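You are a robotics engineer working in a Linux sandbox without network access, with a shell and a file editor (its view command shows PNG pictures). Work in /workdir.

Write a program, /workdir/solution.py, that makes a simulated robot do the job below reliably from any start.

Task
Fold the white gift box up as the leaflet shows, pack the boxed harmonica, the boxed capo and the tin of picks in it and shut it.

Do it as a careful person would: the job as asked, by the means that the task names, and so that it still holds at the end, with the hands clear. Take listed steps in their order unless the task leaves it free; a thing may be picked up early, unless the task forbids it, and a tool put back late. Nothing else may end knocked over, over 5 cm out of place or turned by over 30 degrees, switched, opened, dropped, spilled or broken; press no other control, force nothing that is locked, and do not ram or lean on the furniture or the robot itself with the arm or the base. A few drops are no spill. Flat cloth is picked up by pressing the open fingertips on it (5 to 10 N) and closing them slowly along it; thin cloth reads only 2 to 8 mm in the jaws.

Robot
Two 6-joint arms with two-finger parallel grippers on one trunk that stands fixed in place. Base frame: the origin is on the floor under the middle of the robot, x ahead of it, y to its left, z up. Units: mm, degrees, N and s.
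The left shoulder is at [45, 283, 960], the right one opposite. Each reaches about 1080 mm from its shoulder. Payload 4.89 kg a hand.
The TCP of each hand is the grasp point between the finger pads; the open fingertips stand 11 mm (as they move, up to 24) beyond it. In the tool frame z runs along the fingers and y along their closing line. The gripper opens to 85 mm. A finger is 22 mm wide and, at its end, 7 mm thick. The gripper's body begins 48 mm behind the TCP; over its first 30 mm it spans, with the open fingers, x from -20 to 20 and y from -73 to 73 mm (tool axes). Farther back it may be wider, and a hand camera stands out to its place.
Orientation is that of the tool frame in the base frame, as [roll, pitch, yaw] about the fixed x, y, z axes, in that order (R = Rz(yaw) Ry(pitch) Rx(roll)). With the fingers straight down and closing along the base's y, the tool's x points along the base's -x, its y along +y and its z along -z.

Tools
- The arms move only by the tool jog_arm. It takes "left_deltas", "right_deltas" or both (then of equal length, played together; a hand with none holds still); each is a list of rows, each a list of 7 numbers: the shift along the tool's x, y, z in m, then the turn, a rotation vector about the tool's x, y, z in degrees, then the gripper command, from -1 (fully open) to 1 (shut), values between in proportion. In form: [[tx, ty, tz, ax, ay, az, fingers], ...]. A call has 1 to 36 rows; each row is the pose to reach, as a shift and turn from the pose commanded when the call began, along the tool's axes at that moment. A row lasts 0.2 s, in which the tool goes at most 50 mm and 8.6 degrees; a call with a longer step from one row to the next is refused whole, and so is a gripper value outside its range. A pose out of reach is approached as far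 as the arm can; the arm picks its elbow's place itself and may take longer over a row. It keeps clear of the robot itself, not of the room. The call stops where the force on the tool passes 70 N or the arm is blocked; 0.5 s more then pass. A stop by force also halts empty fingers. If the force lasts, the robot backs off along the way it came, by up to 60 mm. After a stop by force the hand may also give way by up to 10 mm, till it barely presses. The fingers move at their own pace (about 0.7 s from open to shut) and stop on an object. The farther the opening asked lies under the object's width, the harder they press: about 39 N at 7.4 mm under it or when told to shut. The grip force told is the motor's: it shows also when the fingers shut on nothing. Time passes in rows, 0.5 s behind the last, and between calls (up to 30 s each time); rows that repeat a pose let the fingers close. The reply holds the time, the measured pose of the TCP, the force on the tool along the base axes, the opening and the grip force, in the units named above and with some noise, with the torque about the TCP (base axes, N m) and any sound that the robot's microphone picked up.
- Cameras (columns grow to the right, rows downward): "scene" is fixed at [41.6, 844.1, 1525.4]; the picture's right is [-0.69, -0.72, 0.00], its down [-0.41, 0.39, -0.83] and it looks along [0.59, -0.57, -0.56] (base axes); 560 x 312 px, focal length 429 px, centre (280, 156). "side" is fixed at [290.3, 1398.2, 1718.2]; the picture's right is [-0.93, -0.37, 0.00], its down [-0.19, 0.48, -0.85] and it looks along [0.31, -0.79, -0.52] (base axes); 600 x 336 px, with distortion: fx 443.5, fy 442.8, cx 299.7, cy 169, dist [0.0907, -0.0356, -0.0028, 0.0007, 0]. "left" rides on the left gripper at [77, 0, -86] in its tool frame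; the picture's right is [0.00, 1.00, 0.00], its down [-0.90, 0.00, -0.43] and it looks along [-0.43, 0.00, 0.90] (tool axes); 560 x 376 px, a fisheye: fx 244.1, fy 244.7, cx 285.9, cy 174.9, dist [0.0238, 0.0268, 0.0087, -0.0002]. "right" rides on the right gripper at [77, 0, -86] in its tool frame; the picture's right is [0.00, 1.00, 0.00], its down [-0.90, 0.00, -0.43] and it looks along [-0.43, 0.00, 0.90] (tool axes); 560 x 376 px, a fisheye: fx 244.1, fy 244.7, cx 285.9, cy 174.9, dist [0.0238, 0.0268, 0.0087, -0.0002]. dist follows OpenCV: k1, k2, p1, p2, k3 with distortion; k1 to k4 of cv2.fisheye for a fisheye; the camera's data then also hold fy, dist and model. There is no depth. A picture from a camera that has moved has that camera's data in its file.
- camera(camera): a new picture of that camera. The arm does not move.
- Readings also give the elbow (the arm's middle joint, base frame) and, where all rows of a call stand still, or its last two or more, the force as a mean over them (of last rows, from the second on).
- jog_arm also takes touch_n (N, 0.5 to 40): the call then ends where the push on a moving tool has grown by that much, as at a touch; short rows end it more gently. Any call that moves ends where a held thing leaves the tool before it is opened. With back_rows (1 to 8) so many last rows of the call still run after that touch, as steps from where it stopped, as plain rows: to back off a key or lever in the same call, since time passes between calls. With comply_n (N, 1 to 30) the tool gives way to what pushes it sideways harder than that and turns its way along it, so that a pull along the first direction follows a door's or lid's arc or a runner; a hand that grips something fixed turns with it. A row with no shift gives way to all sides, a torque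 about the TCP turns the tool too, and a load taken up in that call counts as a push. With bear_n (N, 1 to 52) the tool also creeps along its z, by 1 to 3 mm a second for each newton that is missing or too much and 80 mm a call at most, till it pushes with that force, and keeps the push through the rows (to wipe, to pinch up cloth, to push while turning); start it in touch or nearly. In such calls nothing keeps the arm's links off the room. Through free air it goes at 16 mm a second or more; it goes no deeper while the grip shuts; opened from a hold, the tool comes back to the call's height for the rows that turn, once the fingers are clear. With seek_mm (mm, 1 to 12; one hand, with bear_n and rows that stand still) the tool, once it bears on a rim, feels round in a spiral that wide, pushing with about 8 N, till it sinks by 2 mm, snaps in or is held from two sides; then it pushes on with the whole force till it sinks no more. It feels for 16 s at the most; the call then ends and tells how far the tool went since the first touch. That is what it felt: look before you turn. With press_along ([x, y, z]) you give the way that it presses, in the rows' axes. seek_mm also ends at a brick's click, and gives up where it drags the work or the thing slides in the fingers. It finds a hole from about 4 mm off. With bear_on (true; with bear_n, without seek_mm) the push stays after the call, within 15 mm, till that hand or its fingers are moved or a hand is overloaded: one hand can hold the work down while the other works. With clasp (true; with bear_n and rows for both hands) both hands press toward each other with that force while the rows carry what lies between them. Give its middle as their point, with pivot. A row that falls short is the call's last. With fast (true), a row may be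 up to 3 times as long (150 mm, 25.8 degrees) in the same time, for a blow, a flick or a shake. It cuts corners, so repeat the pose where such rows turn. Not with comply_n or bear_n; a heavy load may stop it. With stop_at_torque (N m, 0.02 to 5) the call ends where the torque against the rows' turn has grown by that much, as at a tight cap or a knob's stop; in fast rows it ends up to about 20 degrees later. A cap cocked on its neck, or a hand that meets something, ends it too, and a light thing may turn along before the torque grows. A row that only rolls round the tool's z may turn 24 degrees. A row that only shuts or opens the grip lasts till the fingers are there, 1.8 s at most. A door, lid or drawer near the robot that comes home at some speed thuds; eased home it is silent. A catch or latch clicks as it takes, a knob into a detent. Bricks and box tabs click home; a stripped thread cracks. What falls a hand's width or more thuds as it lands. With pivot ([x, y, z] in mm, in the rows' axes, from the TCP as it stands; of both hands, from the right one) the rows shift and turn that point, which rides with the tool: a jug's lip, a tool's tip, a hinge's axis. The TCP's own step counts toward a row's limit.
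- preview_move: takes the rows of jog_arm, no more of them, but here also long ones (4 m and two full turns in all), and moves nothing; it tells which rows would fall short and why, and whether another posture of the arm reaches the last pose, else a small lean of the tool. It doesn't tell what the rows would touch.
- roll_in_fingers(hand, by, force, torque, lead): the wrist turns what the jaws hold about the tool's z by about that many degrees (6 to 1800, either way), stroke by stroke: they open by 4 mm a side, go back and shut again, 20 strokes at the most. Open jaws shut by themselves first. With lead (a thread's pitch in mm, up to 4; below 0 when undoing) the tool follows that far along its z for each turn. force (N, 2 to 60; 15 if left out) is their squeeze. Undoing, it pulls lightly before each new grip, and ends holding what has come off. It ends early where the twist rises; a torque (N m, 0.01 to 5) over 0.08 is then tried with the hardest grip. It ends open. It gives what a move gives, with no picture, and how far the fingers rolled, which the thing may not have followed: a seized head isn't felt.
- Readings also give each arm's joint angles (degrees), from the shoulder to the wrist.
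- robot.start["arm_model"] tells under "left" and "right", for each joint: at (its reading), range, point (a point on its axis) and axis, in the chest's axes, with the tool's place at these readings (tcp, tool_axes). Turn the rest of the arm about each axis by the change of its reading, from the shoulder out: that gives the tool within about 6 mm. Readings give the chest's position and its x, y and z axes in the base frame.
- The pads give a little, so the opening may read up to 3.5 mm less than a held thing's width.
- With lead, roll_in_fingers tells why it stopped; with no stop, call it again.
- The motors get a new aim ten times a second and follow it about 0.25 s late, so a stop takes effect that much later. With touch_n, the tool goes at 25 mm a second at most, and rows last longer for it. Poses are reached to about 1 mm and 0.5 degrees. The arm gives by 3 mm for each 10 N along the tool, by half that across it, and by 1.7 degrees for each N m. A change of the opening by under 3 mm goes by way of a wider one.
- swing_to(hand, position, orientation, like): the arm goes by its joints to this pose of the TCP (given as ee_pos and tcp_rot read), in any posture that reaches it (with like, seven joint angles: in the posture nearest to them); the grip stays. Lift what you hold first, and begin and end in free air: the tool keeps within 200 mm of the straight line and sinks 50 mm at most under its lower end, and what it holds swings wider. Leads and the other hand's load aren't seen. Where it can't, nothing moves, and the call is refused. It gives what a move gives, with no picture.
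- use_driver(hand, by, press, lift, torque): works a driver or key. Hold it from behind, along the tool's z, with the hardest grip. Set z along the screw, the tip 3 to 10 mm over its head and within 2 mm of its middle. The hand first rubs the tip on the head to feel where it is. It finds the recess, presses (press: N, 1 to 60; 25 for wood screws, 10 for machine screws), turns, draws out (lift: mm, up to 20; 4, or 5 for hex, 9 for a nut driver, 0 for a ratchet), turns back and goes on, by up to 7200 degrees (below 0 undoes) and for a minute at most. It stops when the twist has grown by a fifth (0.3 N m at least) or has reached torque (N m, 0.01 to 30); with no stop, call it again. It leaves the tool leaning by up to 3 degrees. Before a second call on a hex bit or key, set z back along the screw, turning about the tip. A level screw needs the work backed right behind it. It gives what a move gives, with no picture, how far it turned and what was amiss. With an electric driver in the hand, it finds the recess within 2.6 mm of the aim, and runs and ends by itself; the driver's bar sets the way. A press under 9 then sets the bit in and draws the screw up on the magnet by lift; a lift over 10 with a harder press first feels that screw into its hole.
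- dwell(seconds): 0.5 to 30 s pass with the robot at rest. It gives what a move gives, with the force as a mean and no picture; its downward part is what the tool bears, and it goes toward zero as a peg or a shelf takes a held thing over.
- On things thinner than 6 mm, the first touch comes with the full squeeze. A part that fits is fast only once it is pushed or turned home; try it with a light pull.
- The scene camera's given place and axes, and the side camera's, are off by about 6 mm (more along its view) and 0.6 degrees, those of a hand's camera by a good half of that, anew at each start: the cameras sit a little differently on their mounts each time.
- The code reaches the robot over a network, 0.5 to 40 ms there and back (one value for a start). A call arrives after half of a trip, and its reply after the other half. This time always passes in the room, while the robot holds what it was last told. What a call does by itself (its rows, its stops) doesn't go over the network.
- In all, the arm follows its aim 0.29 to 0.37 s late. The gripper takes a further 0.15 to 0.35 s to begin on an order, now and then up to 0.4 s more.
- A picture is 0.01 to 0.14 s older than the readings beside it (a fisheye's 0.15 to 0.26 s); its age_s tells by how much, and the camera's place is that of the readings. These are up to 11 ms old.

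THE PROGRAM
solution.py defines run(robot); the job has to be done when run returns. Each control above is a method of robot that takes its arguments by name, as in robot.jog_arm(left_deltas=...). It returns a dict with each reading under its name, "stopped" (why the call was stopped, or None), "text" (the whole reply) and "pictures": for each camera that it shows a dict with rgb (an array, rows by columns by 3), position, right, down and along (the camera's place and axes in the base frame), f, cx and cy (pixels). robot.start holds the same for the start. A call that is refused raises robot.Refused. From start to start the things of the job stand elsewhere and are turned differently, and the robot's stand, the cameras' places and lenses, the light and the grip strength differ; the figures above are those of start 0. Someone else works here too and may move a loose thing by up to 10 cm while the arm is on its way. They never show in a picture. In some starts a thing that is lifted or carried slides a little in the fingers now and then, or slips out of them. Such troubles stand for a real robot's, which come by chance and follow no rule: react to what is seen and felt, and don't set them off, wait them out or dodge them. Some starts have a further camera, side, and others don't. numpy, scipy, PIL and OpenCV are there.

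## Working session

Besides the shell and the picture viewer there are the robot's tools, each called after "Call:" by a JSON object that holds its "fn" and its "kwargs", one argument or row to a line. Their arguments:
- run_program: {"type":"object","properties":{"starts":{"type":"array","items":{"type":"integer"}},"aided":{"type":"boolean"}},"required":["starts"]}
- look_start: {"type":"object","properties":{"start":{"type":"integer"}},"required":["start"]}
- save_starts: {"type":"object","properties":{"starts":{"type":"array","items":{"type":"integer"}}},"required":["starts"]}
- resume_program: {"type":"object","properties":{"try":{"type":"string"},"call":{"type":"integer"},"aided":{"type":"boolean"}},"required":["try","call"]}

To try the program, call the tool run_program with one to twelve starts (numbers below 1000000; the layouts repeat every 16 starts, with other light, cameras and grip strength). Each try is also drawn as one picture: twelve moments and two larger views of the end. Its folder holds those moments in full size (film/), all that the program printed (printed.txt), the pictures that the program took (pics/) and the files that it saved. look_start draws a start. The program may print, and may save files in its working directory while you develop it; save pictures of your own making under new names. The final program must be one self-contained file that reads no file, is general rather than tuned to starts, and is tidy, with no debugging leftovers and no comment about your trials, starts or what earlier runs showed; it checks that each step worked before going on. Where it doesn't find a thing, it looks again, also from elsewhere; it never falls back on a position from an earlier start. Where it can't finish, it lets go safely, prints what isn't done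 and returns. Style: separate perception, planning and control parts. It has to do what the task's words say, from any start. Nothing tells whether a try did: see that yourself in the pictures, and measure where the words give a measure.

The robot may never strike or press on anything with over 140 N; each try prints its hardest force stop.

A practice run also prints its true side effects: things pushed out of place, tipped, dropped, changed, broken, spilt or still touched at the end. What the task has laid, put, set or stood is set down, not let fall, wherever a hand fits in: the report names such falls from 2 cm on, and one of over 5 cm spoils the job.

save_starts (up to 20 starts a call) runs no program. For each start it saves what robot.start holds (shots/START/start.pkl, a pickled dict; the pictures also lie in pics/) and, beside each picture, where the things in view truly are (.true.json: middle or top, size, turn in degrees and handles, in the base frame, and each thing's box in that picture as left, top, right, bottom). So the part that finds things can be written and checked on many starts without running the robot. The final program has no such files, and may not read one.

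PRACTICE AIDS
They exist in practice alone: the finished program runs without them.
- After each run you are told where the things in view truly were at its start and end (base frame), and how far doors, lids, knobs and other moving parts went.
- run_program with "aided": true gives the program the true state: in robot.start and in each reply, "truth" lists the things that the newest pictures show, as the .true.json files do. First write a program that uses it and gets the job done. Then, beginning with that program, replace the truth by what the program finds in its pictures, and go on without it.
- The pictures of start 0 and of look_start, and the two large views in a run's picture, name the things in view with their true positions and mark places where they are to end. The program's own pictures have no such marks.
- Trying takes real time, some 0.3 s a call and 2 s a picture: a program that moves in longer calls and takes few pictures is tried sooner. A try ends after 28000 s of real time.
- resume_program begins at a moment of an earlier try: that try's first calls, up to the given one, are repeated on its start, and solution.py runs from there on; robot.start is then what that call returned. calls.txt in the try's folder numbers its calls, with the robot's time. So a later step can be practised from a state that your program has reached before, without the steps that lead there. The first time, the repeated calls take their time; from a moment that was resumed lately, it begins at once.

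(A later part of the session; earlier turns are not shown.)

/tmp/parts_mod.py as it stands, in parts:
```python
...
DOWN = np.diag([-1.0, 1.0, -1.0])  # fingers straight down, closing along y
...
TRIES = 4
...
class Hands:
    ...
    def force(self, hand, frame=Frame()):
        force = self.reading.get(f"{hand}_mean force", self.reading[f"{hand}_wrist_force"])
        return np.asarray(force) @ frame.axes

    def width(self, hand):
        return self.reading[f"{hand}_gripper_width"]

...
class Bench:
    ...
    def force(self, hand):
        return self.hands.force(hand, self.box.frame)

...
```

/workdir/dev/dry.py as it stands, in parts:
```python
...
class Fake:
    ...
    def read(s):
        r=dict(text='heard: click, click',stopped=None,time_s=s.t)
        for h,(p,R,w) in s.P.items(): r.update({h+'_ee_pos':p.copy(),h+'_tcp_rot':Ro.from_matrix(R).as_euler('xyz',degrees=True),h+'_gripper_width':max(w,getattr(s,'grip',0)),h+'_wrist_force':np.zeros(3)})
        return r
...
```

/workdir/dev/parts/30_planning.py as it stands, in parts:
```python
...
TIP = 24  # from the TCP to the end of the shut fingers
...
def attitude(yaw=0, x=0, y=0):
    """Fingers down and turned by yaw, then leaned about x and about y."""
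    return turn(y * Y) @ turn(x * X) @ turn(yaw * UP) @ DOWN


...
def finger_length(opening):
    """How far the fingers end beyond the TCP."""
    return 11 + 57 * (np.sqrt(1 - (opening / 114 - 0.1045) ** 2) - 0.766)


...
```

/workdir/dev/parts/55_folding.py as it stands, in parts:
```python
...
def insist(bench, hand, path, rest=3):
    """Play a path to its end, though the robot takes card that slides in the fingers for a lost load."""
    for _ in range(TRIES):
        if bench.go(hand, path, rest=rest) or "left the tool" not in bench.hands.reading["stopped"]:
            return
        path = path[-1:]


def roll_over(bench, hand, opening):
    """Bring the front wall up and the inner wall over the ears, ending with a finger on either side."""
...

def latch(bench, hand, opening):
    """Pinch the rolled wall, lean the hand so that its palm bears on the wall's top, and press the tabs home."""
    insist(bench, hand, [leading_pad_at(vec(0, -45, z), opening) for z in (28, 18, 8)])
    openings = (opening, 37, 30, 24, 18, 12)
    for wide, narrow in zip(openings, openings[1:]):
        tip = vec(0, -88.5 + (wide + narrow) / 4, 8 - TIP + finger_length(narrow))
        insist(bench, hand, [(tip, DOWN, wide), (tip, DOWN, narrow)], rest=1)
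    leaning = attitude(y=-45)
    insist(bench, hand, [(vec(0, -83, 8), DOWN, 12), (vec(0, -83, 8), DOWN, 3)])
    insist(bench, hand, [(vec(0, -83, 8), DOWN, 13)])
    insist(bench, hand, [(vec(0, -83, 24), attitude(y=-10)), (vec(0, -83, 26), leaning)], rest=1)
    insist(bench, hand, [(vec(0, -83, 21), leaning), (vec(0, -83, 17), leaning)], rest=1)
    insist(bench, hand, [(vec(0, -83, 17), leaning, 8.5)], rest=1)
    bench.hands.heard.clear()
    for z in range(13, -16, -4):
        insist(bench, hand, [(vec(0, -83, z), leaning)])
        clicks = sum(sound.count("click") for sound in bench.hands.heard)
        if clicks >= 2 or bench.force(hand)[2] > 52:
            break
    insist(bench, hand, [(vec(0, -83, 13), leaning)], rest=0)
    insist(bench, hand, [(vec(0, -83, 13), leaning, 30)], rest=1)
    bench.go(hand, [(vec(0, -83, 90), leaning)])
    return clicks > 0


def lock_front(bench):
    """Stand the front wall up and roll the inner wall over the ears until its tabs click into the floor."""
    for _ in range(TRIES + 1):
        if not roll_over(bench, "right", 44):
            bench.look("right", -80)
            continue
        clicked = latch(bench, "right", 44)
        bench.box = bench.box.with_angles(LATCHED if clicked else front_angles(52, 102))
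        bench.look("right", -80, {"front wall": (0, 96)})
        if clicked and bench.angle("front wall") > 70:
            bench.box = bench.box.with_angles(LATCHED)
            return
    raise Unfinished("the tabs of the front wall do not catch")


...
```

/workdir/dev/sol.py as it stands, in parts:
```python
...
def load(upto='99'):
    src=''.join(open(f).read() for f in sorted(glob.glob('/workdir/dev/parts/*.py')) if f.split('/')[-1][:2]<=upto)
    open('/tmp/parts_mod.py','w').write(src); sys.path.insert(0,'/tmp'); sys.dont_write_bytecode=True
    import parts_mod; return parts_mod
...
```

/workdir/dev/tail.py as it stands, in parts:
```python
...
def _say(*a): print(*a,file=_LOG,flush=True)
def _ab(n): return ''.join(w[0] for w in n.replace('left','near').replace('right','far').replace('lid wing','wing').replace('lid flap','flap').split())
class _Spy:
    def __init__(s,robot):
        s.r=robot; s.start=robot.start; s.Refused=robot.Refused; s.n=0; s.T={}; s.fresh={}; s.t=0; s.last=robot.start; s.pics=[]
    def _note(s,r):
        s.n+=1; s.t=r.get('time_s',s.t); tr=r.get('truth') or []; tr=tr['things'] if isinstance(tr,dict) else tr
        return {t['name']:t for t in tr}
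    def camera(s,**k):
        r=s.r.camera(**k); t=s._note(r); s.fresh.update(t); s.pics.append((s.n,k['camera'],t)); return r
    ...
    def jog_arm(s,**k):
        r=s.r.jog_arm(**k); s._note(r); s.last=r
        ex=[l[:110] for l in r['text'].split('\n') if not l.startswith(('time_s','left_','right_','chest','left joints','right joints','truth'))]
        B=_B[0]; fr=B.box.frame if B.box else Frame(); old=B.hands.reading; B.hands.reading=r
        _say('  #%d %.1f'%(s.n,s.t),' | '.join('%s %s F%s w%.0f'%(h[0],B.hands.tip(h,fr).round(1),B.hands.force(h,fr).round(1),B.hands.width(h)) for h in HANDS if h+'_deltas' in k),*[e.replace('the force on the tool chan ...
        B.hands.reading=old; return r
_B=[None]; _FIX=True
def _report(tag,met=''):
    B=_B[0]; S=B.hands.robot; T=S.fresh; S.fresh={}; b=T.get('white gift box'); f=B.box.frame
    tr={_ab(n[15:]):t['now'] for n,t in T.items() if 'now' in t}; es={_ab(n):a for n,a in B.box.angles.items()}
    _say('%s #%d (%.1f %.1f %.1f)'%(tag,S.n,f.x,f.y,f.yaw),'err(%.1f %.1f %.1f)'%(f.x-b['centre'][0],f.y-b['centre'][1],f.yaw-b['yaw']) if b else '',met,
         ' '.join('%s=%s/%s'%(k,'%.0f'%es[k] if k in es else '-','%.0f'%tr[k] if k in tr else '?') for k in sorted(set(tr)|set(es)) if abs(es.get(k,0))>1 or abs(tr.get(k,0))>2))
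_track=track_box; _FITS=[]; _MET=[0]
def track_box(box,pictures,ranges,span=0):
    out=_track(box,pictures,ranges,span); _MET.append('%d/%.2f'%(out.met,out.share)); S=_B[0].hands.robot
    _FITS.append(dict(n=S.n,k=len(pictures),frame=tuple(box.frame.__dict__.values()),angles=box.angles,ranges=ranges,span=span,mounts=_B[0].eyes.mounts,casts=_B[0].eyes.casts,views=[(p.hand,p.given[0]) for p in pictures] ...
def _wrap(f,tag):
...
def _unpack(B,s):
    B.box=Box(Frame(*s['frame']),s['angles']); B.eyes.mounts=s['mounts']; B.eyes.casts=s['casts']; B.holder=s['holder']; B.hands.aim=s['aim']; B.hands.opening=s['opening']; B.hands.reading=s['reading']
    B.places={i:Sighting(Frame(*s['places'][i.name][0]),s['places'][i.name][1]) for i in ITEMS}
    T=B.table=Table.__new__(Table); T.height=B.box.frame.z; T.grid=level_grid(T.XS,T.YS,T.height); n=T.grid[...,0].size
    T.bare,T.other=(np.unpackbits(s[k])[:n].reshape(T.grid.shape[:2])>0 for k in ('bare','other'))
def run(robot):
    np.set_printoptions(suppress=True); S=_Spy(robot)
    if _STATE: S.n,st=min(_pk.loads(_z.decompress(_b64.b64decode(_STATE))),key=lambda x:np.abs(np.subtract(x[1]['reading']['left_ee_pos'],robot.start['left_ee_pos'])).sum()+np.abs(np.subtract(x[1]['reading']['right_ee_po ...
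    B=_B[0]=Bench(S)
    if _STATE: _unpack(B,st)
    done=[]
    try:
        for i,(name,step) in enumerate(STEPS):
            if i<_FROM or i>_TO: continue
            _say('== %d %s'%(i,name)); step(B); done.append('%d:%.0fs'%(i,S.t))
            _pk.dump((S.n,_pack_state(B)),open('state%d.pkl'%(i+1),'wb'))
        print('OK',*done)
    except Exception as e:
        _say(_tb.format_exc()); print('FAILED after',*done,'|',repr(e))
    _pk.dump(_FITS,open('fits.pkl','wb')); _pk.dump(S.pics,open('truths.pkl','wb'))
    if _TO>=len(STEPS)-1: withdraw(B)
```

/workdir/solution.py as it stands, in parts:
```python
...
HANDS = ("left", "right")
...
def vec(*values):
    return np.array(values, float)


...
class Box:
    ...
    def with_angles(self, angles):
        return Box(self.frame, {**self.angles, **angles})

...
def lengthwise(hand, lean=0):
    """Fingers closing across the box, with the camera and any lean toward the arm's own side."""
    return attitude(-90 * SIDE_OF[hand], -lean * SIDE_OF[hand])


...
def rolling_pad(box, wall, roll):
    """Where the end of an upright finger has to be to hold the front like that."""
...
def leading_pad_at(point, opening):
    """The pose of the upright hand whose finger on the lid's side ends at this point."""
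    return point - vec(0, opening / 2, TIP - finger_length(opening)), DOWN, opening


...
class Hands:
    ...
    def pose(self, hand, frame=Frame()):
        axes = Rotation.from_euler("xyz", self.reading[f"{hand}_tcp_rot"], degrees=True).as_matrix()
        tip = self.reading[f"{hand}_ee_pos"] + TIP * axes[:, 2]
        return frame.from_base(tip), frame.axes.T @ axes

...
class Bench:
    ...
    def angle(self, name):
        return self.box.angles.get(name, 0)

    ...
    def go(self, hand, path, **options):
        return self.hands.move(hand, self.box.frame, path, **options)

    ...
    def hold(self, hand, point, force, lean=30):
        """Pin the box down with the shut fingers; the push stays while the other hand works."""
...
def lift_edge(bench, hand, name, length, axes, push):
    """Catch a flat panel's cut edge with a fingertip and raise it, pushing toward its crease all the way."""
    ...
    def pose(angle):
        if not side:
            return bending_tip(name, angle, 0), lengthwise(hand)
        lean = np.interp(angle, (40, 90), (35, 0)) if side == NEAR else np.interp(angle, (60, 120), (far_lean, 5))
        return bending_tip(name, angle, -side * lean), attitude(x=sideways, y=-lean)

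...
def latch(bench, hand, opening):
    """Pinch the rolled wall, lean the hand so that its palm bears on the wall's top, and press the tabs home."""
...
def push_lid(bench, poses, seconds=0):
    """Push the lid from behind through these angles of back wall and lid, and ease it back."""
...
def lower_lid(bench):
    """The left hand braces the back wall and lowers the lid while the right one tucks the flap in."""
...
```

```bash
cd /workdir; python3 - <<'E'
import re
p='dev/tail.py'; s=open(p).read()
s=s.replace("""        B.hands.reading=old; return r
""","""        B.hands.reading=old
        if _TRACE[0]: s.trace()
        return r
    def trace(s):
        T={}
        for c in _TRACE[0]:
            if c in s.cams: T.update(s._note(s.r.camera(camera=c)))
        b=T.get('white gift box')
        _say('      T',' '.join('%s=%.0f'%(_ab(n[15:]),t['now']) for n,t in sorted(T.items()) if 'now' in t and abs(t['now'])>2),(b['centre'],b['yaw']) if b else '')
_TRACE=[()]
""")
s=s.replace("s.last=robot.start; s.pics=[]","s.last=robot.start; s.pics=[]; s.cams=['scene','left','right']\n        try: robot.camera(camera='side') if _SIDE else 1/0; s.cams.append('side'); s.n=1\n        except Exception: pass")
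s=s.replace("if _STATE: S.n,st=min(","if _STATE: n0,st=min(").replace("S.start={**robot.start,**st['reading']}","S.start={**robot.start,**st['reading']} if not _MID else robot.start; S.n+=n0")
s=s.replace("    if _STATE: _unpack(B,st)\n","    if _STATE: _unpack(B,st)\n    if _MID: B.hands.reading=robot.start; B.hands.aim={h:B.hands.pose(h) for h in HANDS}\n")
s=s.replace("_B=[None]; _FIX=True","_B=[None]; _FIX=True; _SIDE=False; _MID=False")
s=s.replace("ex=[l[:110] for l in r['text'].split('\\n') if not l.startswith(('time_s',","ex=[l[:110] for l in r['text'].split('\\n') if not l.startswith(('stops so far','time_s',")
open(p,'w').write(s)
p='dev/b'; s=open(p).read()
s=s.replace("open('/workdir/solution.py','w')","    if os.environ.get('X'): src+='\\n'+open('/workdir/dev/'+os.environ['X']).read()\nopen('/workdir/solution.py','w')")
open(p,'w').write(s)
E
cat > dev/x1.py <<'E'
_SIDE=True; _FIX=False; _TRACE[0]=('side','scene')
def _x(bench):
    if bench.angle('front wall')>60:
        bench.hold("right", vec(0, -84, 55.5), 15, lean=35)
        wall, lid = bench.angle("back wall"), bench.angle("lid")
        push_lid(bench, [(up, lid) for up in np.linspace(wall - 3, 90, 7)] + [(90, down) for down in np.linspace(lid, 48, 6)], 30)
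        bench.box = bench.box.with_angles({"back wall": 45, "lid": 23})
        lower_lid(bench)
    else:
        _TRACE[0]=()
        def pad(wall, roll, opening):
            return leading_pad_at(rolling_pad(bench.box, wall, roll), opening)
        hand='right'; opening=44
        lift_edge(bench, hand, "wall top", 55.5, lengthwise(hand), 13)
        _TRACE[0]=('side','scene')
        bench.go(hand, [leading_pad_at(vec(0, y, z), 0) for y, z in ((-216, 30), (-216, 12), (-212, 1.5))])
        bench.go(hand, [pad(*front, 0) for front in ((3, 18), (8, 28), (12, 40), (15, 50), (18, 60), (22, 68), (30, 72), (40, 75))])
        bench.go(hand, [pad(40, 75, opening)], rest=3)
        bench.go(hand, [pad(*front, opening) for front in ((50, 78), (60, 81), (70, 84), (78, 87), (85, 90))], rest=3)
        bench.go(hand, [leading_pad_at(vec(0, -45, z), opening) for z in (52, 44, 36)], rest=3)
        latch(bench,hand,44)
STEPS=[('x',_x)]*10; _TO=_FROM=0
E
python3 - <<'E'
import re
p='/workdir/dev/b'; s=open(p).read()
s=s.replace("""            if os.path.exists(f'{d}/state{fr}.pkl'): sts.append(pickle.load(open(f'{d}/state{fr}.pkl','rb'))); print('resume',d,'call',sts[-1][0])""",
"""            for k in frs:
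              if os.path.exists(f'{d}/state{k}.pkl'): sts.append(pickle.load(open(f'{d}/state{k}.pkl','rb'))); sts[-1][1]['step']=k; print('resume',d,'step',k,'call',sts[-1][0])""")
s=s.replace("fr=int(a[1]); sts=[]","frs=list(map(int,a[1].split(','))); fr=frs[0]; sts=[]")
open(p,'w').write(s)
E
X=x1.py dev/b 043_start0,043_start5 4,9 9; python3 -c "
import pickle
for s in (0,5): print(list(pickle.load(open(f'/workdir/shots/{s}/start.pkl','rb'))['pictures']))"
```

```text
resume /workdir/runs/043_start0 step 4 call 101
resume /workdir/runs/043_start0 step 9 call 280
resume /workdir/runs/043_start5 step 4 call 87
['scene', 'right', 'left', 'side']
['scene', 'right', 'left', 'side']
```

Call:
{"fn": "resume_program", "kwargs": {
  "try": "runs/043_start0",
  "call": 280,
  "aided": true
}}

```text
start 0: the program ran to its end; ended at 874 s after 62 calls; force stops 0; side effects: none; picture: runs/044_start0/film.png
truly, at the start (base frame, mm): white gift box middle [833.0, -120.0, 741.0], turned 37.0 degrees; boxed harmonica middle [766.0, 389.0, 750.0], turned 127.0 degrees; white gift box inside top [832.0, -118.0, 743.0], turned 37.0 degrees; boxed capo middle [803.0, -343.0, 749.0], turned -118.0 degrees; tin of picks middle [919.0, 384.0, 748.0], turned 149.0 degrees; white gift box lid flap middle [637.0, 139.0, 741.0], turned to -0.0 degrees (shut 90.0, open 0.0); white gift box right lid wing middle [775.0, 119.0, 741.0], turned to 0.0 degrees (shut 90.0, open 0.0); white gift box lid middle [700.0, 57.0, 741.0], turned to -0.0 degrees (shut 90.0, open 0.0); white gift box left lid wing middle [620.0, 1.0, 741.0], turned to 0.0 degrees (shut 90.0, open 0.0); white gift box left side middle [747.0, -185.0, 741.0], turned to -0.0 degrees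 (shut 90.0, open 0.0); white gift box left back ear middle [679.0, -95.0, 741.0], turned to 0.0 degrees (shut 90.0, open 0.0); white gift box left front ear middle [815.0, -274.0, 741.0], turned to -0.0 degrees (shut 90.0, open 0.0); white gift box right back ear middle [851.0, 35.0, 741.0], turned to 0.0 degrees (shut 90.0, open 0.0); white gift box back wall middle [765.0, -29.0, 741.0], turned to -0.0 degrees (shut 90.0, open 0.0)
truly, at the end (base frame, mm): white gift box middle [777.0, -75.0, 741.0], turned -1.0 degrees; boxed harmonica middle [746.0, -74.0, 753.0], turned -4.0 degrees; white gift box inside top [777.0, -73.0, 743.0], turned -1.0 degrees; boxed capo middle [798.0, -99.0, 752.0], turned -1.0 degrees; tin of picks middle [798.0, -28.0, 751.0], turned 179.0 degrees; white gift box wall top middle [775.0, -158.0, 795.0], turned to 78.0 degrees (shut 90.0, open 0.0); white gift box lid flap middle [776.0, -150.0, 772.0], turned to 87.2 degrees (shut 90.0, open 0.0); white gift box inner wall middle [775.0, -154.0, 770.0], turned to 101.1 degrees (shut 90.0, open 0.0); white gift box front wall middle [775.0, -161.0, 768.0], turned to 89.6 degrees (shut 90.0, open 0.0); white gift box lid middle [777.0, -68.0, 794.0], turned to 92.6 degrees (shut 90.0, open 0.0); white gift box left front ear middle [723.0, -157.0, 768.0], turned to 89.6 degrees (shut 90.0, open 0.0); white gift box right front ear middle [828.0, -159.0, 768.0], turned to 89.6 degrees (shut 90.0, open 0.0); white gift box left lid wing middle [701.0, -69.0, 773.0], turned to 92.1 degrees (shut 90.0, open 0.0); white gift box right lid wing middle [853.0, -73.0, 773.0], turned to 93.1 degrees (shut 90.0, open 0.0); white gift box left side middle [695.0, -73.0, 768.0], turned to 89.3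 degrees (shut 90.0, open 0.0); white gift box right side middle [859.0, -76.0, 768.0], turned to 89.3 degrees (shut 90.0, open 0.0)
truly, parts that move: white gift box lid flap turns from 90 (shut) to 0 (open) degrees: -0 at the start, -0 to 132.8 on the way, 87.2 at the end; white gift box right lid wing turns from 90 (shut) to 0 (open) degrees: 0 at the start, 0 to 164.6 on the way, 93.1 at the end; white gift box lid turns from 90 (shut) to 0 (open) degrees: -0 at the start, -1.5 to 92.6 on the way, 92.6 at the end; white gift box left lid wing turns from 90 (shut) to 0 (open) degrees: 0 at the start, -0.4 to 162.7 on the way, 92.1 at the end; white gift box left side turns from 90 (shut) to 0 (open) degrees: -0 at the start, -0 to 146.6 on the way, 89.3 at the end; white gift box left back ear turns from 90 (shut) to 0 (open) degrees: 0 at the start, -27.9 to 156.6 on the way, 89.8 at the end; white gift box left front ear turns from 90 (shut) to 0 (open) degrees: -0 at the start, -27.9 to 155.7 on the way, 89.6 at the end; white gift box right back ear turns from 90 (shut) to 0 (open) degrees: 0 at the start, -27.9 to 158 on the way, 89.8 at the end
OK 0:874s
```

Call:
{"fn": "resume_program", "kwargs": {
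  "try": "runs/043_start5",
  "call": 87,
  "aided": true
}}

```text
start 5: the program ran to its end; ended at 354 s after 94 calls; force stops 0; side effects: fan box is still touched; picture: runs/045_start5/film.png
truly, at the start (base frame, mm): white gift box middle [774.0, -118.0, 741.0], turned 0.0 degrees; boxed harmonica middle [674.0, 309.0, 750.0], turned 19.0 degrees; white gift box inside top [774.0, -116.0, 743.0], turned 0.0 degrees; boxed capo middle [728.0, -374.0, 749.0], turned -173.0 degrees; tin of picks middle [794.0, 473.0, 748.0], turned -106.0 degrees; white gift box left front ear middle [666.0, -230.0, 741.0], turned to -0.0 degrees (shut 90.0, open 0.0); white gift box inner wall middle [773.0, -291.0, 741.0], turned to -0.0 degrees (shut 90.0, open 0.0); white gift box wall top middle [773.0, -261.0, 741.0], turned to -0.0 degrees (shut 90.0, open 0.0); white gift box front wall middle [774.0, -231.0, 741.0], turned to -0.0 degrees (shut 90.0, open 0.0); white gift box lid flap middle [777.0, 207.0, 741.0], turned to -0.0 degrees (shut 90.0, open 0.0); white gift box left side middle [666.0, -117.0, 741.0], turned to -0.0 degrees (shut 90.0, open 0.0); white gift box left lid wing middle [678.0, 107.0, 741.0], turned to 0.0 degrees (shut 90.0, open 0.0); white gift box right front ear middle [882.0, -231.0, 741.0], turned to -0.0 degrees (shut 90.0, open 0.0); white gift box lid middle [776.0, 103.0, 741.0], turned to 0.0 degrees (shut 90.0, open 0.0); white gift box right side middle [883.0, -119.0, 741.0], turned to -0.0 degrees (shut 90.0, open 0.0); white gift box left back ear middle [667.0, -5.0, 741.0], turned to 0.0 degrees (shut 90.0, open 0.0)
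truly, at the end (base frame, mm): white gift box middle [719.0, -80.0, 741.0], turned -1.0 degrees; boxed harmonica middle [682.0, 379.0, 750.0], turned 19.0 degrees; white gift box inside top [719.0, -78.0, 743.0], turned -1.0 degrees; boxed capo middle [728.0, -374.0, 749.0], turned -173.0 degrees; tin of picks middle [794.0, 473.0, 748.0], turned -106.0 degrees; white gift box inner wall middle [716.0, -174.0, 797.0], turned to 73.9 degrees (shut 90.0, open 0.0); white gift box wall top middle [716.0, -199.0, 787.0], turned to 38.2 degrees (shut 90.0, open 0.0); white gift box back wall middle [722.0, 34.0, 742.0], turned to 0.4 degrees (shut 90.0, open 0.0); white gift box left front ear middle [664.0, -164.0, 769.0], turned to 86.0 degrees (shut 90.0, open 0.0); white gift box front wall middle [716.0, -183.0, 763.0], turned to 51.9 degrees (shut 90.0, open 0.0); white gift box right side middle [801.0, -82.0, 768.0], turned to 87.8 degrees (shut 90.0, open 0.0); white gift box left side middle [636.0, -78.0, 768.0], turned to 88.3 degrees (shut 90.0, open 0.0); white gift box right front ear middle [770.0, -166.0, 769.0], turned to 85.6 degrees (shut 90.0, open 0.0); white gift box right back ear middle [811.0, 30.0, 768.0], turned to -13.3 degrees (shut 90.0, open 0.0); white gift box left back ear middle [631.0, 34.0, 768.0], turned to -16.7 degrees (shut 90.0, open 0.0); white gift box lid middle [724.0, 142.0, 742.0], turned to -0.4 degrees (shut 90.0, open 0.0)
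truly, parts that move: white gift box left front ear turns from 90 (shut) to 0 (open) degrees: -0 at the start, -33.7 to 157.1 on the way, 86 at the end; white gift box inner wall turns from 90 (shut) to 0 (open) degrees: -0 at the start, -0 to 125.9 on the way, 73.9 at the end; white gift box wall top turns from 90 (shut) to 0 (open) degrees: -0 at the start, -0 to 69.7 on the way, 38.2 at the end; white gift box front wall turns from 90 (shut) to 0 (open) degrees: -0 at the start, -0.1 to 90.5 on the way, 51.9 at the end; white gift box lid flap turns from 90 (shut) to 0 (open) degrees: -0 at the start, -0 to -0 on the way, 0 at the end; white gift box left side turns from 90 (shut) to 0 (open) degrees: -0 at the start, -0 to 147.9 on the way, 88.3 at the end; white gift box left lid wing turns from 90 (shut) to 0 (open) degrees: 0 at the start, 0 to 0 on the way, 0 at the end; white gift box right front ear turns from 90 (shut) to 0 (open) degrees: -0 at the start, -27.9 to 154.8 on the way, 85.6 at the end
OK 0:354s
```

```bash
cd /workdir; ls -d runs/04[4-9]*; cat runs/044*/log.txt | cut -c1-170
```

```text
runs/044_start0
runs/045_start5
== 0 x
  #282 788.9 r [  0.4 -85.7  73.3] F[-0.2  0.4 -0.4] w0
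      T fw=90 iw=101 nbe=84 nfe=90 ns=89 f=70 fbe=84 ffe=90 fw=94 fs=89 wt=78 ([777.0, -76.0, 741.0], -1.0)
  #285 790.7 r [  0.8 -84.7  55.5] F[-0.6  0.4  1. ] w0
      T fw=90 iw=101 nbe=84 nfe=90 ns=89 f=70 fbe=84 ffe=90 fs=89 wt=78 ([777.0, -76.0, 741.0], -1.0)
  #288 794.9 r [  1.8 -86.1  54.2] F[-2.7 -1.8 13.6] w0
      T fw=90 iw=101 nbe=84 nfe=90 ns=89 f=70 fbe=84 ffe=90 fs=89 wt=78 ([777.0, -75.0, 741.0], -1.0)
  #291 801.2 l [  2.8 320.8  97.3] F[ 0.4 -0.5 -0.2] w0
      T fw=90 iw=101 nfe=90 nw=92 ns=89 f=70 ffe=90 fw=94 fs=89 wt=78 ([777.0, -75.0, 741.0], -1.0)
  #294 805.8 l [  1.2  -3.2 141. ] F[0.6 0.5 0.4] w0
      T fw=90 iw=101 nfe=91 nw=92 ns=89 l=45 f=70 ffe=91 fw=94 fs=89 wt=78 ([777.0, -75.0, 741.0], -1.0)
  #298 840.4 l [  0.5 321.2  96.5] F[0.9 0.3 0.2] w0
      T fw=90 iw=101 nbe=86 nfe=91 ns=89 l=23 f=70 fbe=86 ffe=91 fs=89 wt=78 ([777.0, -75.0, 741.0], -1.0)
  #301 845.4 l [  1.8 227.6  91.3] F[-0.4 -0.3 -0.6] w80
      T fw=90 iw=101 nfe=91 nw=92 ns=89 l=23 f=70 ffe=91 fw=94 fs=89 wt=78 ([777.0, -75.0, 741.0], -1.0)
  #304 847.9 l [-0.4 56.6 60.6] F[ 0.2  1.  -0.4] w81
      T bw=90 fw=90 iw=101 nbe=90 nfe=91 nw=92 l=41 fbe=90 ffe=91 fw=94 wt=78 ([777.0, -75.0, 741.0], -1.0)
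  #307 850.4 l [ 0.2 53.6 56.1] F[-0.6  1.5  0.7] w81
      T bw=90 fw=90 iw=101 nbe=90 nfe=91 nw=92 l=50 f=70 fbe=90 ffe=91 wt=78 ([777.0, -75.0, 741.0], -1.0)
  #310 851.8 r [  2.8 -85.1  89.1] F[0.3 0.  0.9] w0
      T bw=90 fw=90 iw=101 nbe=90 nfe=90 l=51 f=70 fbe=90 ffe=90 fw=94 wt=78 ([777.0, -75.0, 741.0], -1.0)
  #313 857.4 r [  -0.9 -134.7  100.4] F[ 0.2 -0.1  0. ] w0
      T bw=90 fw=90 iw=101 nbe=90 nw=92 ns=89 l=51 f=70 fbe=90 fw=94 wt=78 ([777.0, -75.0, 741.0], -1.0)
  #316 858.9 l [ 0.6 49.9 50.2] F[0.3 1.1 0.7] w81
      T bw=90 fw=90 iw=101 nbe=90 nw=92 ns=89 l=59 f=70 fbe=90 fw=94 wt=78 ([777.0, -78.0, 741.0], -1.0)
  #319 861.3 r [ -1.4 -74.4  91.8] F[ 0.4 -2.4  1.5] w0
      T bw=85 fw=90 iw=101 nbe=89 nfe=90 nw=92 l=73 f=93 fbe=89 ffe=90 wt=78 ([777.0, -75.0, 741.0], -1.0)
  #322 862.9 l [ 0.9 49.6 46.9] F[ 0.1  2.1 -1.2] w81 | r [ -1.3 -77.   77.5] F[-0.1 -2.7  1. ] w0
      T bw=86 fw=90 iw=101 nbe=89 nfe=90 nw=92 l=77 f=97 fbe=89 ffe=90 wt=78 ([777.0, -74.0, 741.0], -1.0)
  #325 864.4 l [ 0.8 48.9 44. ] F[ 0.1  1.7 -0.2] w81 | r [ -2.  -78.6  66.4] F[ 0.5 -2.6  1. ] w0
      T bw=86 fw=90 iw=101 nbe=89 nfe=90 nw=92 l=80 f=98 fbe=89 ffe=90 wt=78 ([777.0, -74.0, 741.0], -1.0)
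  #328 866.0 l [ 1.  48.7 42.5] F[ 0.2  2.1 -1. ] w81 | r [ -1.6 -80.1  60.7] F[ 0.3 -2.5  2.6] w0
      T bw=87 fw=90 iw=101 nbe=89 nfe=90 nw=92 l=82 f=95 fbe=89 ffe=90 wt=78 ([777.0, -74.0, 741.0], -1.0)
  #331 868.4 r [ -2.9 -58.2  84.8] F[ 0.2 -0.2  0.5] w0
      T bw=87 fw=90 iw=101 nbe=89 nfe=90 nw=92 l=84 f=92 fbe=89 fw=93 wt=78 ([777.0, -75.0, 741.0], -1.0)
  #334 870.3 r [ -2.8 -59.1  57.1] F[0.3 0.5 1. ] w0
      T bw=88 fw=90 iw=101 nbe=90 nfe=90 nw=92 l=93 f=87 fbe=90 ffe=90 wt=78 ([777.0, -75.0, 741.0], -1.0)
  #337 871.5 r [ -2.  -60.  119.5] F[ 0.1 -0.1  0.8] w0
      T bw=88 iw=101 nbe=90 nw=92 ns=89 l=93 f=87 fbe=90 fw=93 fs=89 wt=78 ([777.0, -75.0, 741.0], -1.0)
  #340 874.0 l [  2.5 248.5 201.6] F[-0.6 -0.4  0.2] w81
      T fw=90 iw=101 nfe=90 nw=92 ns=89 l=93 f=87 ffe=90 fw=93 fs=89 wt=78 ([777.0, -75.0, 741.0], -1.0)
```

```bash
cd /workdir; cat runs/045*/log.txt | cut -c1-150 | sed -n '13,70p'
```

```text
  #100 306.8 r [  -1.8 -214.4    8.7] F[-0.4  0.3  0.4] w0
  #101 310.1 r [  -1.5 -212.3   -0. ] F[0.3 0.4 0.1] w0
      T iw=11 nbe=-17 nfe=84 ns=85 fbe=-13 ffe=82 fs=85 wt=5 ([719.0, -76.0, 741.0], -1.0)
  #104 312.4 r [   0.4 -125.    70.5] F[ 0.8 -3.3  1.5] w0
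      T fw=34 iw=62 nbe=-17 nfe=84 ns=85 fbe=-13 ffe=82 fs=85 wt=21 ([719.0, -76.0, 741.0], -1.0)
  #107 314.0 r [   0.4 -147.    68.1] F[-0.1 -2.4  1. ] w44
      T fw=34 iw=63 nbe=-17 nfe=84 ns=85 fbe=-13 ffe=82 fs=85 wt=20 ([719.0, -76.0, 741.0], -1.0)
  #110 316.3 r [ -0.2 -76.   62. ] F[ 1.5 -0.2  2.7] w44
      T fw=89 iw=68 nbe=-17 nfe=89 ns=84 fbe=-13 ffe=89 fs=83 wt=19 ([719.0, -76.0, 741.0], -1.0)
  #113 318.3 r [ -0.3 -67.4  35.6] F[-0.3  0.   2.5] w45
      T fw=89 iw=103 nbe=-17 nfe=90 ns=84 fbe=-13 ffe=90 fs=83 wt=19 ([719.0, -76.0, 741.0], -1.0)
  #116 320.2 r [ -0.1 -66.3   6. ] F[-0.   2.6  1.1] w45
      T fw=89 iw=114 nbe=-17 nfe=90 ns=84 fbe=-13 ffe=90 fs=84 wt=17 ([719.0, -76.0, 741.0], -1.0)
  #119 322.0 r [ -0.2 -66.    5.4] F[1.4 6.8 0.1] w41
      T fw=90 iw=117 nbe=-17 nfe=90 ns=84 fbe=-13 ffe=90 fs=84 wt=16 ([719.0, -76.0, 741.0], -1.0)
  #122 323.6 r [ -0.3 -67.3   4.2] F[ 3.7 14.9 -0.3] w40
      T fw=90 iw=119 nbe=-17 nfe=90 ns=84 fbe=-13 ffe=90 fs=84 wt=16 ([719.0, -77.0, 741.0], -1.0)
  #125 324.9 r [ -1.  -69.6   4.3] F[ 4.1 18.4 -2.5] w39
      T fw=90 iw=120 nbe=-17 nfe=90 ns=85 fbe=-13 ffe=90 fs=85 wt=15 ([719.0, -79.0, 741.0], -2.0)
  #128 326.3 r [ -1.3 -71.1   3.3] F[ 2.8 21.1 -3.5] w38
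      T fw=90 iw=122 nbe=-17 nfe=90 ns=85 fbe=-13 ffe=90 fs=85 wt=15 ([718.0, -80.0, 741.0], -2.0)
  #131 328.3 r [ -2.1 -75.    2.3] F[ 4.  22.4 -6.4] w34
      T fw=90 iw=126 nbe=-17 nfe=90 ns=86 fbe=-13 ffe=90 fs=86 wt=19 ([718.0, -82.0, 741.0], -2.0)
  #134 330.1 r [ -2.3 -81.    2.9] F[-0.8 13.3 -4.5] w22
      T fw=90 iw=125 nbe=-17 nfe=90 ns=87 fbe=-13 ffe=90 fs=87 wt=39 ([718.0, -82.0, 741.0], -2.0)
  #137 332.1 r [ -2.1 -83.5   3.3] F[-0.7 -4.3  0.3] w16
      T fw=90 iw=122 nbe=-17 nfe=90 ns=87 fbe=-13 ffe=90 fs=87 wt=50 ([718.0, -81.0, 741.0], -2.0)
  #140 333.3 r [  1.3 -83.   18.3] F[ 0.5 -0.7  5.4] w15 stopped in row 4 (right hand): the held thing left the tool
      T fw=90 iw=122 nbe=-17 nfe=90 ns=88 fbe=-13 ffe=90 fs=88 wt=48 ([719.0, -80.0, 741.0], -1.0)
  #143 335.2 r [ -0.3 -83.   22.4] F[ 2.8 -2.5 -1.1] w15
      T fw=90 iw=121 nbe=-17 nfe=90 ns=88 fbe=-13 ffe=90 fs=88 wt=50 ([719.0, -80.0, 741.0], -1.0)
  #146 336.6 r [ -1.5 -83.3  17.1] F[-0.6 -0.5  3.8] w14
      T fw=90 iw=122 nbe=-17 nfe=90 ns=88 fbe=-13 ffe=90 fs=88 wt=51 ([719.0, -80.0, 741.0], -1.0)
  #149 338.6 r [ -1.5 -84.6  16.2] F[ 0.1 -2.8  4.3] w12
      T fw=90 iw=121 nbe=-17 nfe=90 ns=88 fbe=-13 ffe=90 fs=88 wt=56 ([719.0, -80.0, 741.0], -1.0)
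  #152 340.2 r [ -1.5 -84.7  15.9] F[-2.8 -3.2 11.5] w11
      T fw=90 iw=120 nbe=-17 nfe=90 ns=88 fbe=-13 ffe=90 fs=88 wt=57 ([719.0, -80.0, 741.0], -1.0)
  #155 341.7 r [ -1.6 -84.6  15.1] F[-0.9 -3.9 19.3] w11
      T fw=90 iw=119 nbe=-17 nfe=90 ns=88 fbe=-13 ffe=90 fs=88 wt=58 ([719.0, -80.0, 741.0], -1.0)
  #158 343.3 r [ -1.8 -84.6  13.4] F[-3.2 -3.5 25.9] w11
      T fw=90 iw=109 nbe=-17 nfe=90 ns=88 fbe=-13 ffe=90 fs=88 wt=69 ([719.0, -80.0, 741.0], -1.0)
  #161 344.8 r [ -1.8 -84.5  13.2] F[-3.7 -6.6 32. ] w10
      T fw=90 iw=109 nbe=-17 nfe=90 ns=88 fbe=-13 ffe=90 fs=88 wt=70 ([719.0, -80.0, 741.0], -1.0)
  #164 346.4 r [ -2.1 -84.5  12.8] F[-0.7 -4.6 40.1] w11
      T fw=90 iw=109 nbe=-17 nfe=90 ns=88 fbe=-13 ffe=90 fs=88 wt=70 ([719.0, -80.0, 741.0], -1.0)
  #167 348.0 r [ -2.2 -84.3  12.4] F[-0.2 -7.7 47.5] w11
      T fw=90 iw=109 nbe=-17 nfe=90 ns=88 fbe=-13 ffe=90 fs=88 wt=70 ([719.0, -80.0, 741.0], -1.0)
  #170 349.5 r [ -2.5 -84.4  12.1] F[-0.  -8.3 55.9] w11
      T fw=90 iw=109 nbe=-17 nfe=90 ns=88 fbe=-13 ffe=90 fs=88 wt=70 ([719.0, -80.0, 741.0], -1.0)
  #173 350.4 r [ -2.2 -84.4  12.9] F[ 1.1 -5.4  6.5] w11
      T fw=90 iw=109 nbe=-17 nfe=90 ns=88 fbe=-13 ffe=90 fs=88 wt=69 ([719.0, -80.0, 741.0], -1.0)
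  #176 353.0 r [ -1.9 -85.   14.3] F[-0.6 -0.3  1.8] w30
      T fw=90 iw=107 nbe=-17 nfe=90 ns=88 fbe=-13 ffe=90 fs=88 wt=60 ([719.0, -80.0, 741.0], -1.0)
  #179 354.2 r [ -2.5 -84.7  86.5] F[ 0.4 -0.3 -0.1] w30
      T fw=52 iw=74 nbe=-17 nfe=86 ns=88 fbe=-13 ffe=86 fs=88 wt=38 ([719.0, -80.0, 741.0], -1.0)
```

```bash
cd /workdir
python3 - <<'E'
p='/workdir/dev/parts/55_folding.py'; s=open(p).read()
a=s.index('def latch('); b=s.index('def lock_front(')
s=s[:a]+'''def fold_inner_wall(bench, hand):
    """Close the fingers bit by bit: the outer one backs the front wall, the inner one's end bends the inner wall down."""
    for _ in range(4 * TRIES):
        wide = bench.hands.width(hand)
        narrow = min(wide, bench.hands.opening[hand] + 8) - 7
        z = 57 - np.sqrt(max(43 ** 2 - (wide - 9.5) ** 2, 0))
        tip = vec(0, -88.3 + (wide - 3.5) / 2, z - TIP + finger_length(wide))
        insist(bench, hand, [(tip, DOWN), (tip, DOWN, max(narrow, 3))], rest=1)
        if bench.hands.width(hand) < 14:
            return True
    return False


def press_tabs_home(bench, hand):
    """Lean the hand so that its palm bears on the wall's top; its pinch slides the tabs over to their slots."""
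    leaning = attitude(y=-45)

    def clicked():
        return sum(sound.count("click") for sound in bench.hands.heard)

    def at(z, *opening, rest=3):
        insist(bench, hand, [(vec(0, -83, z), leaning, *opening)], rest=rest)

    insist(bench, hand, [(vec(0, -83, 12), DOWN), (vec(0, -83, 12), DOWN, 3)])
    insist(bench, hand, [(vec(0, -83, 12), DOWN, 14)], rest=1)
    insist(bench, hand, [(vec(0, -83, 24), attitude(y=-10)), (vec(0, -83, 26), leaning)], rest=1)
    bench.hands.heard.clear()
    for first, second in ((8.5, 3), (6, 1), (10, 5)):
        at(17, rest=1)
        at(17, first, rest=1)
        for z in range(13, -16, -4):
            at(z)
            if clicked() < 2 and bench.force(hand)[2] > 27 and bench.hands.opening[hand] == first:
                at(z, second)
            if clicked() >= 2 or bench.force(hand)[2] > 50:
                break
        at(14, rest=0)
        at(14, 30 if clicked() else 14, rest=1)
        if clicked():
            break
    return clicked() > 0


def latch(bench, hand):
    clicked = fold_inner_wall(bench, hand) and press_tabs_home(bench, hand)
    tip, axes = bench.hands.pose(hand, bench.box.frame)
    insist(bench, hand, [(tip, axes, max(bench.hands.width(hand), 30))], rest=1)
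    insist(bench, hand, [(vec(*tip[:2], 90), axes)], rest=0)
    return clicked


'''+s[b:]
s=s.replace('clicked = latch(bench, "right", 44)','clicked = latch(bench, "right")')
open(p,'w').write(s)
E
cat > dev/x1.py <<'E'
_SIDE=True; _FIX=False
def _x(bench):
    roll_over(bench,'right',44)
    _TRACE[0]=('side',)
    bench.hands.robot.trace()
    print(latch(bench,'right'))
STEPS=[('x',_x)]*10; _TO=_FROM=0
E
X=x1.py dev/b 043_start5 4 9
```

```text
resume /workdir/runs/043_start5 step 4 call 87
```

Call:
{"fn": "resume_program", "kwargs": {
  "try": "runs/043_start5",
  "call": 87,
  "aided": true
}}

```text
start 5: the program ran to its end; ended at 355 s after 65 calls; force stops 0; side effects: fan box is still touched; picture: runs/046_start5/film.png
truly, at the start (base frame, mm): white gift box middle [774.0, -118.0, 741.0], turned 0.0 degrees; boxed harmonica middle [674.0, 309.0, 750.0], turned 19.0 degrees; white gift box inside top [774.0, -116.0, 743.0], turned 0.0 degrees; boxed capo middle [728.0, -374.0, 749.0], turned -173.0 degrees; tin of picks middle [794.0, 473.0, 748.0], turned -106.0 degrees; white gift box left front ear middle [666.0, -230.0, 741.0], turned to -0.0 degrees (shut 90.0, open 0.0); white gift box inner wall middle [773.0, -291.0, 741.0], turned to -0.0 degrees (shut 90.0, open 0.0); white gift box wall top middle [773.0, -261.0, 741.0], turned to -0.0 degrees (shut 90.0, open 0.0); white gift box front wall middle [774.0, -231.0, 741.0], turned to -0.0 degrees (shut 90.0, open 0.0); white gift box lid flap middle [777.0, 207.0, 741.0], turned to -0.0 degrees (shut 90.0, open 0.0); white gift box left side middle [666.0, -117.0, 741.0], turned to -0.0 degrees (shut 90.0, open 0.0); white gift box left lid wing middle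 [678.0, 107.0, 741.0], turned to 0.0 degrees (shut 90.0, open 0.0); white gift box right front ear middle [882.0, -231.0, 741.0], turned to -0.0 degrees (shut 90.0, open 0.0); white gift box lid middle [776.0, 103.0, 741.0], turned to 0.0 degrees (shut 90.0, open 0.0); white gift box right side middle [883.0, -119.0, 741.0], turned to -0.0 degrees (shut 90.0, open 0.0); white gift box left back ear middle [667.0, -5.0, 741.0], turned to 0.0 degrees (shut 90.0, open 0.0)
truly, at the end (base frame, mm): white gift box middle [719.0, -77.0, 741.0], turned -1.0 degrees; boxed harmonica middle [682.0, 379.0, 750.0], turned 19.0 degrees; white gift box inside top [719.0, -75.0, 743.0], turned -1.0 degrees; boxed capo middle [728.0, -374.0, 749.0], turned -173.0 degrees; tin of picks middle [794.0, 473.0, 748.0], turned -106.0 degrees; white gift box wall top middle [718.0, -160.0, 795.0], turned to 78.9 degrees (shut 90.0, open 0.0); white gift box back wall middle [722.0, 37.0, 742.0], turned to 0.4 degrees (shut 90.0, open 0.0); white gift box inner wall middle [718.0, -156.0, 770.0], turned to 100.2 degrees (shut 90.0, open 0.0); white gift box front wall middle [717.0, -163.0, 768.0], turned to 89.6 degrees (shut 90.0, open 0.0); white gift box left front ear middle [665.0, -159.0, 769.0], turned to 89.6 degrees (shut 90.0, open 0.0); white gift box right side middle [801.0, -78.0, 768.0], turned to 88.8 degrees (shut 90.0, open 0.0); white gift box left side middle [637.0, -75.0, 768.0], turned to 88.8 degrees (shut 90.0, open 0.0); white gift box right front ear middle [770.0, -161.0, 769.0], turned to 89.6 degrees (shut 90.0, open 0.0); white gift box right back ear middle [810.0, 33.0, 768.0], turned to -13.3 degrees (shut 90.0, open 0.0); white gift box left back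 ear middle [631.0, 37.0, 768.0], turned to -16.7 degrees (shut 90.0, open 0.0); white gift box lid middle [724.0, 145.0, 742.0], turned to -0.5 degrees (shut 90.0, open 0.0)
truly, parts that move: white gift box left front ear turns from 90 (shut) to 0 (open) degrees: -0 at the start, -0 to 90.1 on the way, 89.6 at the end; white gift box inner wall turns from 90 (shut) to 0 (open) degrees: -0 at the start, -0 to 124.2 on the way, 100.2 at the end; white gift box wall top turns from 90 (shut) to 0 (open) degrees: -0 at the start, -0 to 80.3 on the way, 78.9 at the end; white gift box front wall turns from 90 (shut) to 0 (open) degrees: -0 at the start, -0.1 to 90.5 on the way, 89.6 at the end; white gift box lid flap turns from 90 (shut) to 0 (open) degrees: -0 at the start, -0 to -0 on the way, -0 at the end; white gift box left side turns from 90 (shut) to 0 (open) degrees: -0 at the start, -0 to 88.8 on the way, 88.8 at the end; white gift box left lid wing turns from 90 (shut) to 0 (open) degrees: 0 at the start, 0 to 0 on the way, 0 at the end; white gift box right front ear turns from 90 (shut) to 0 (open) degrees: -0 at the start, -0 to 90.4 on the way, 89.6 at the end
True
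OK 0:355s
```

```bash
cd /workdir; cat > dev/l <<'E'
#!/bin/bash
# l RUN [from] : compact log, truth on the same line
cat /workdir/runs/$1*/log.txt | sed -e ':a;N;$!ba;s/\n      T/ ‖/g' | sed -E 's/ (nbe|fbe|nfe|ffe)=-?[0-9]+\b( |$)/ /g; s/ (nbe|fbe|nfe|ffe)=-?[0-9]+\b( |$)/ /g; s/, 741.0//; s/\.0([],)])/\1/g; s/stopped in row [0-9]+ \((left|right) hand\)://; s/  +/ /g' | cut -c1-${W:-190} | tail -n +${2:-1}
E
chmod +x dev/l; dev/l 046 14
```

```text
 #101 310.1 r [ -1.5 -212.2 0.6] F[-0.2 -0.2 -0.2] w0
 #102 312.4 r [ 0.4 -125.4 70.5] F[-0.2 -2.2 0.8] w0
 #103 313.8 r [ 0.2 -147.1 68.3] F[-0.3 -2.2 1.3] w44
 #104 316.1 r [ -0.1 -75.9 62.2] F[ 1.6 -0.3 2.8] w44
 #105 318.0 r [ 0.1 -67.2 36.1] F[0. 0. 2.7] w44 ‖ fw=90 iw=102 ns=84 fs=83 wt=20 ([719, -76], -1)
 #107 319.8 r [ -0.4 -67.2 31.4] F[-0.1 1.6 2.9] w39 ‖ fw=89 iw=111 ns=84 fs=84 wt=19 ([719, -76], -1)
 #109 320.8 r [ -0.3 -68.5 28.6] F[-0.4 -1.4 -0.1] w36 the held thing left the tool ‖ fw=90 iw=114 ns=84 fs=84 wt=20 ([719, -76], -1)
 #111 321.9 r [ -0.4 -69.4 28.1] F[-2.6 2.5 4. ] w34 ‖ fw=90 iw=116 ns=85 fs=84 wt=21 ([719, -76], -1)
 #113 324.2 r [ -0.2 -72.1 25.1] F[-1.6 4. 6. ] w30 ‖ fw=90 iw=119 ns=86 fs=86 wt=27 ([719, -76], -1)
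 #115 326.6 r [ -0. -74.4 21.2] F[-1.2 2.4 3.8] w24 ‖ fw=90 iw=124 ns=86 fs=86 wt=31 ([719, -76], -1)
 #117 327.9 r [ -0.2 -75.6 19.5] F[-0.4 -1. 0. ] w21 the held thing left the tool ‖ fw=90 iw=124 ns=87 fs=87 wt=36 ([719, -76], -1)
 #119 329.0 r [ -0.2 -76.4 18.8] F[-1.3 1.6 3.3] w20 ‖ fw=90 iw=124 ns=87 fs=87 wt=38 ([719, -76], -1)
 #121 330.7 r [ -0.2 -78.6 17. ] F[-0.5 3.5 1.3] w16 ‖ fw=90 iw=122 ns=87 fs=87 wt=47 ([719, -76], -1)
 #123 333.1 r [ -0.1 -81.3 15.1] F[-0.5 2.6 0.6] w11 ‖ fw=90 iw=121 ns=88 fs=88 wt=56 ([719, -76], -1)
 #125 335.2 r [ -0. -81.9 14.4] F[1. 3.9 4.3] w9 ‖ fw=90 iw=120 ns=88 fs=88 wt=59 ([719, -77], -1)
 #127 337.0 r [ 0.2 -81.5 14.5] F[-0.7 1.8 1.1] w15 ‖ fw=90 iw=119 ns=88 fs=88 wt=55 ([719, -77], -1)
 #129 339.3 r [ -0.7 -81.7 26.8] F[0.1 2.3 0.3] w15 ‖ fw=90 iw=121 ns=88 fs=88 wt=53 ([719, -77], -1)
 #131 340.4 r [ -0.3 -82.3 18.4] F[0.3 2.9 1.4] w15 ‖ fw=90 iw=121 ns=88 fs=88 wt=55 ([719, -77], -1)
 #133 342.6 r [ -0.1 -81.9 17.4] F[-0.2 3.3 0.8] w9 ‖ fw=90 iw=120 ns=88 fs=88 wt=59 ([719, -77], -1)
 #135 343.9 r [ 0. -82.1 15.8] F[-0.9 3.3 4.5] w10 the held thing left the tool ‖ fw=90 iw=119 ns=88 fs=88 wt=60 ([719, -77], -1)
 #137 345.4 r [ 0. -82.1 15.6] F[-0.9 2.5 6.5] w9 ‖ fw=90 iw=119 ns=88 fs=88 wt=60 ([719, -77], -1)
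 #139 346.9 r [ 0. -82.1 14.9] F[-1.2 -0.3 12.9] w9 ‖ fw=90 iw=118 ns=88 fs=88 wt=61 ([719, -77], -1)
 #141 348.5 r [ -0.2 -82.2 12.8] F[ 0.4 -0.2 18.9] w10 ‖ fw=90 iw=101 ns=89 fs=89 wt=79 ([719, -77], -1)
 #143 350.0 r [ -0.3 -82.1 12.4] F[ 1.9 -0.6 25. ] w10 heard: click, click ‖ fw=90 iw=100 ns=89 fs=89 wt=80 ([719, -77], -1)
 #145 350.9 r [ -0.4 -82.2 13.2] F[ 2.9 4.4 -0.5] w10 ‖ fw=90 iw=100 ns=89 fs=89 wt=80 ([719, -77], -1)
 #147 353.1 r [ -0.5 -81.9 13.4] F[-0.8 -0.4 1.4] w30 ‖ fw=90 iw=100 ns=89 fs=89 wt=79 ([719, -77], -1)
 #149 354.2 r [ -0.2 -81.5 13.6] F[-0.3 -1.3 1.8] w30 ‖ fw=90 iw=100 ns=89 fs=89 wt=79 ([719, -77], -1)
 #151 355.3 r [ -1.3 -81.2 89.6] F[ 0. -0.3 -0.5] w30 ‖ fw=90 iw=100 ns=89 fs=89 wt=79 ([719, -77], -1)
```

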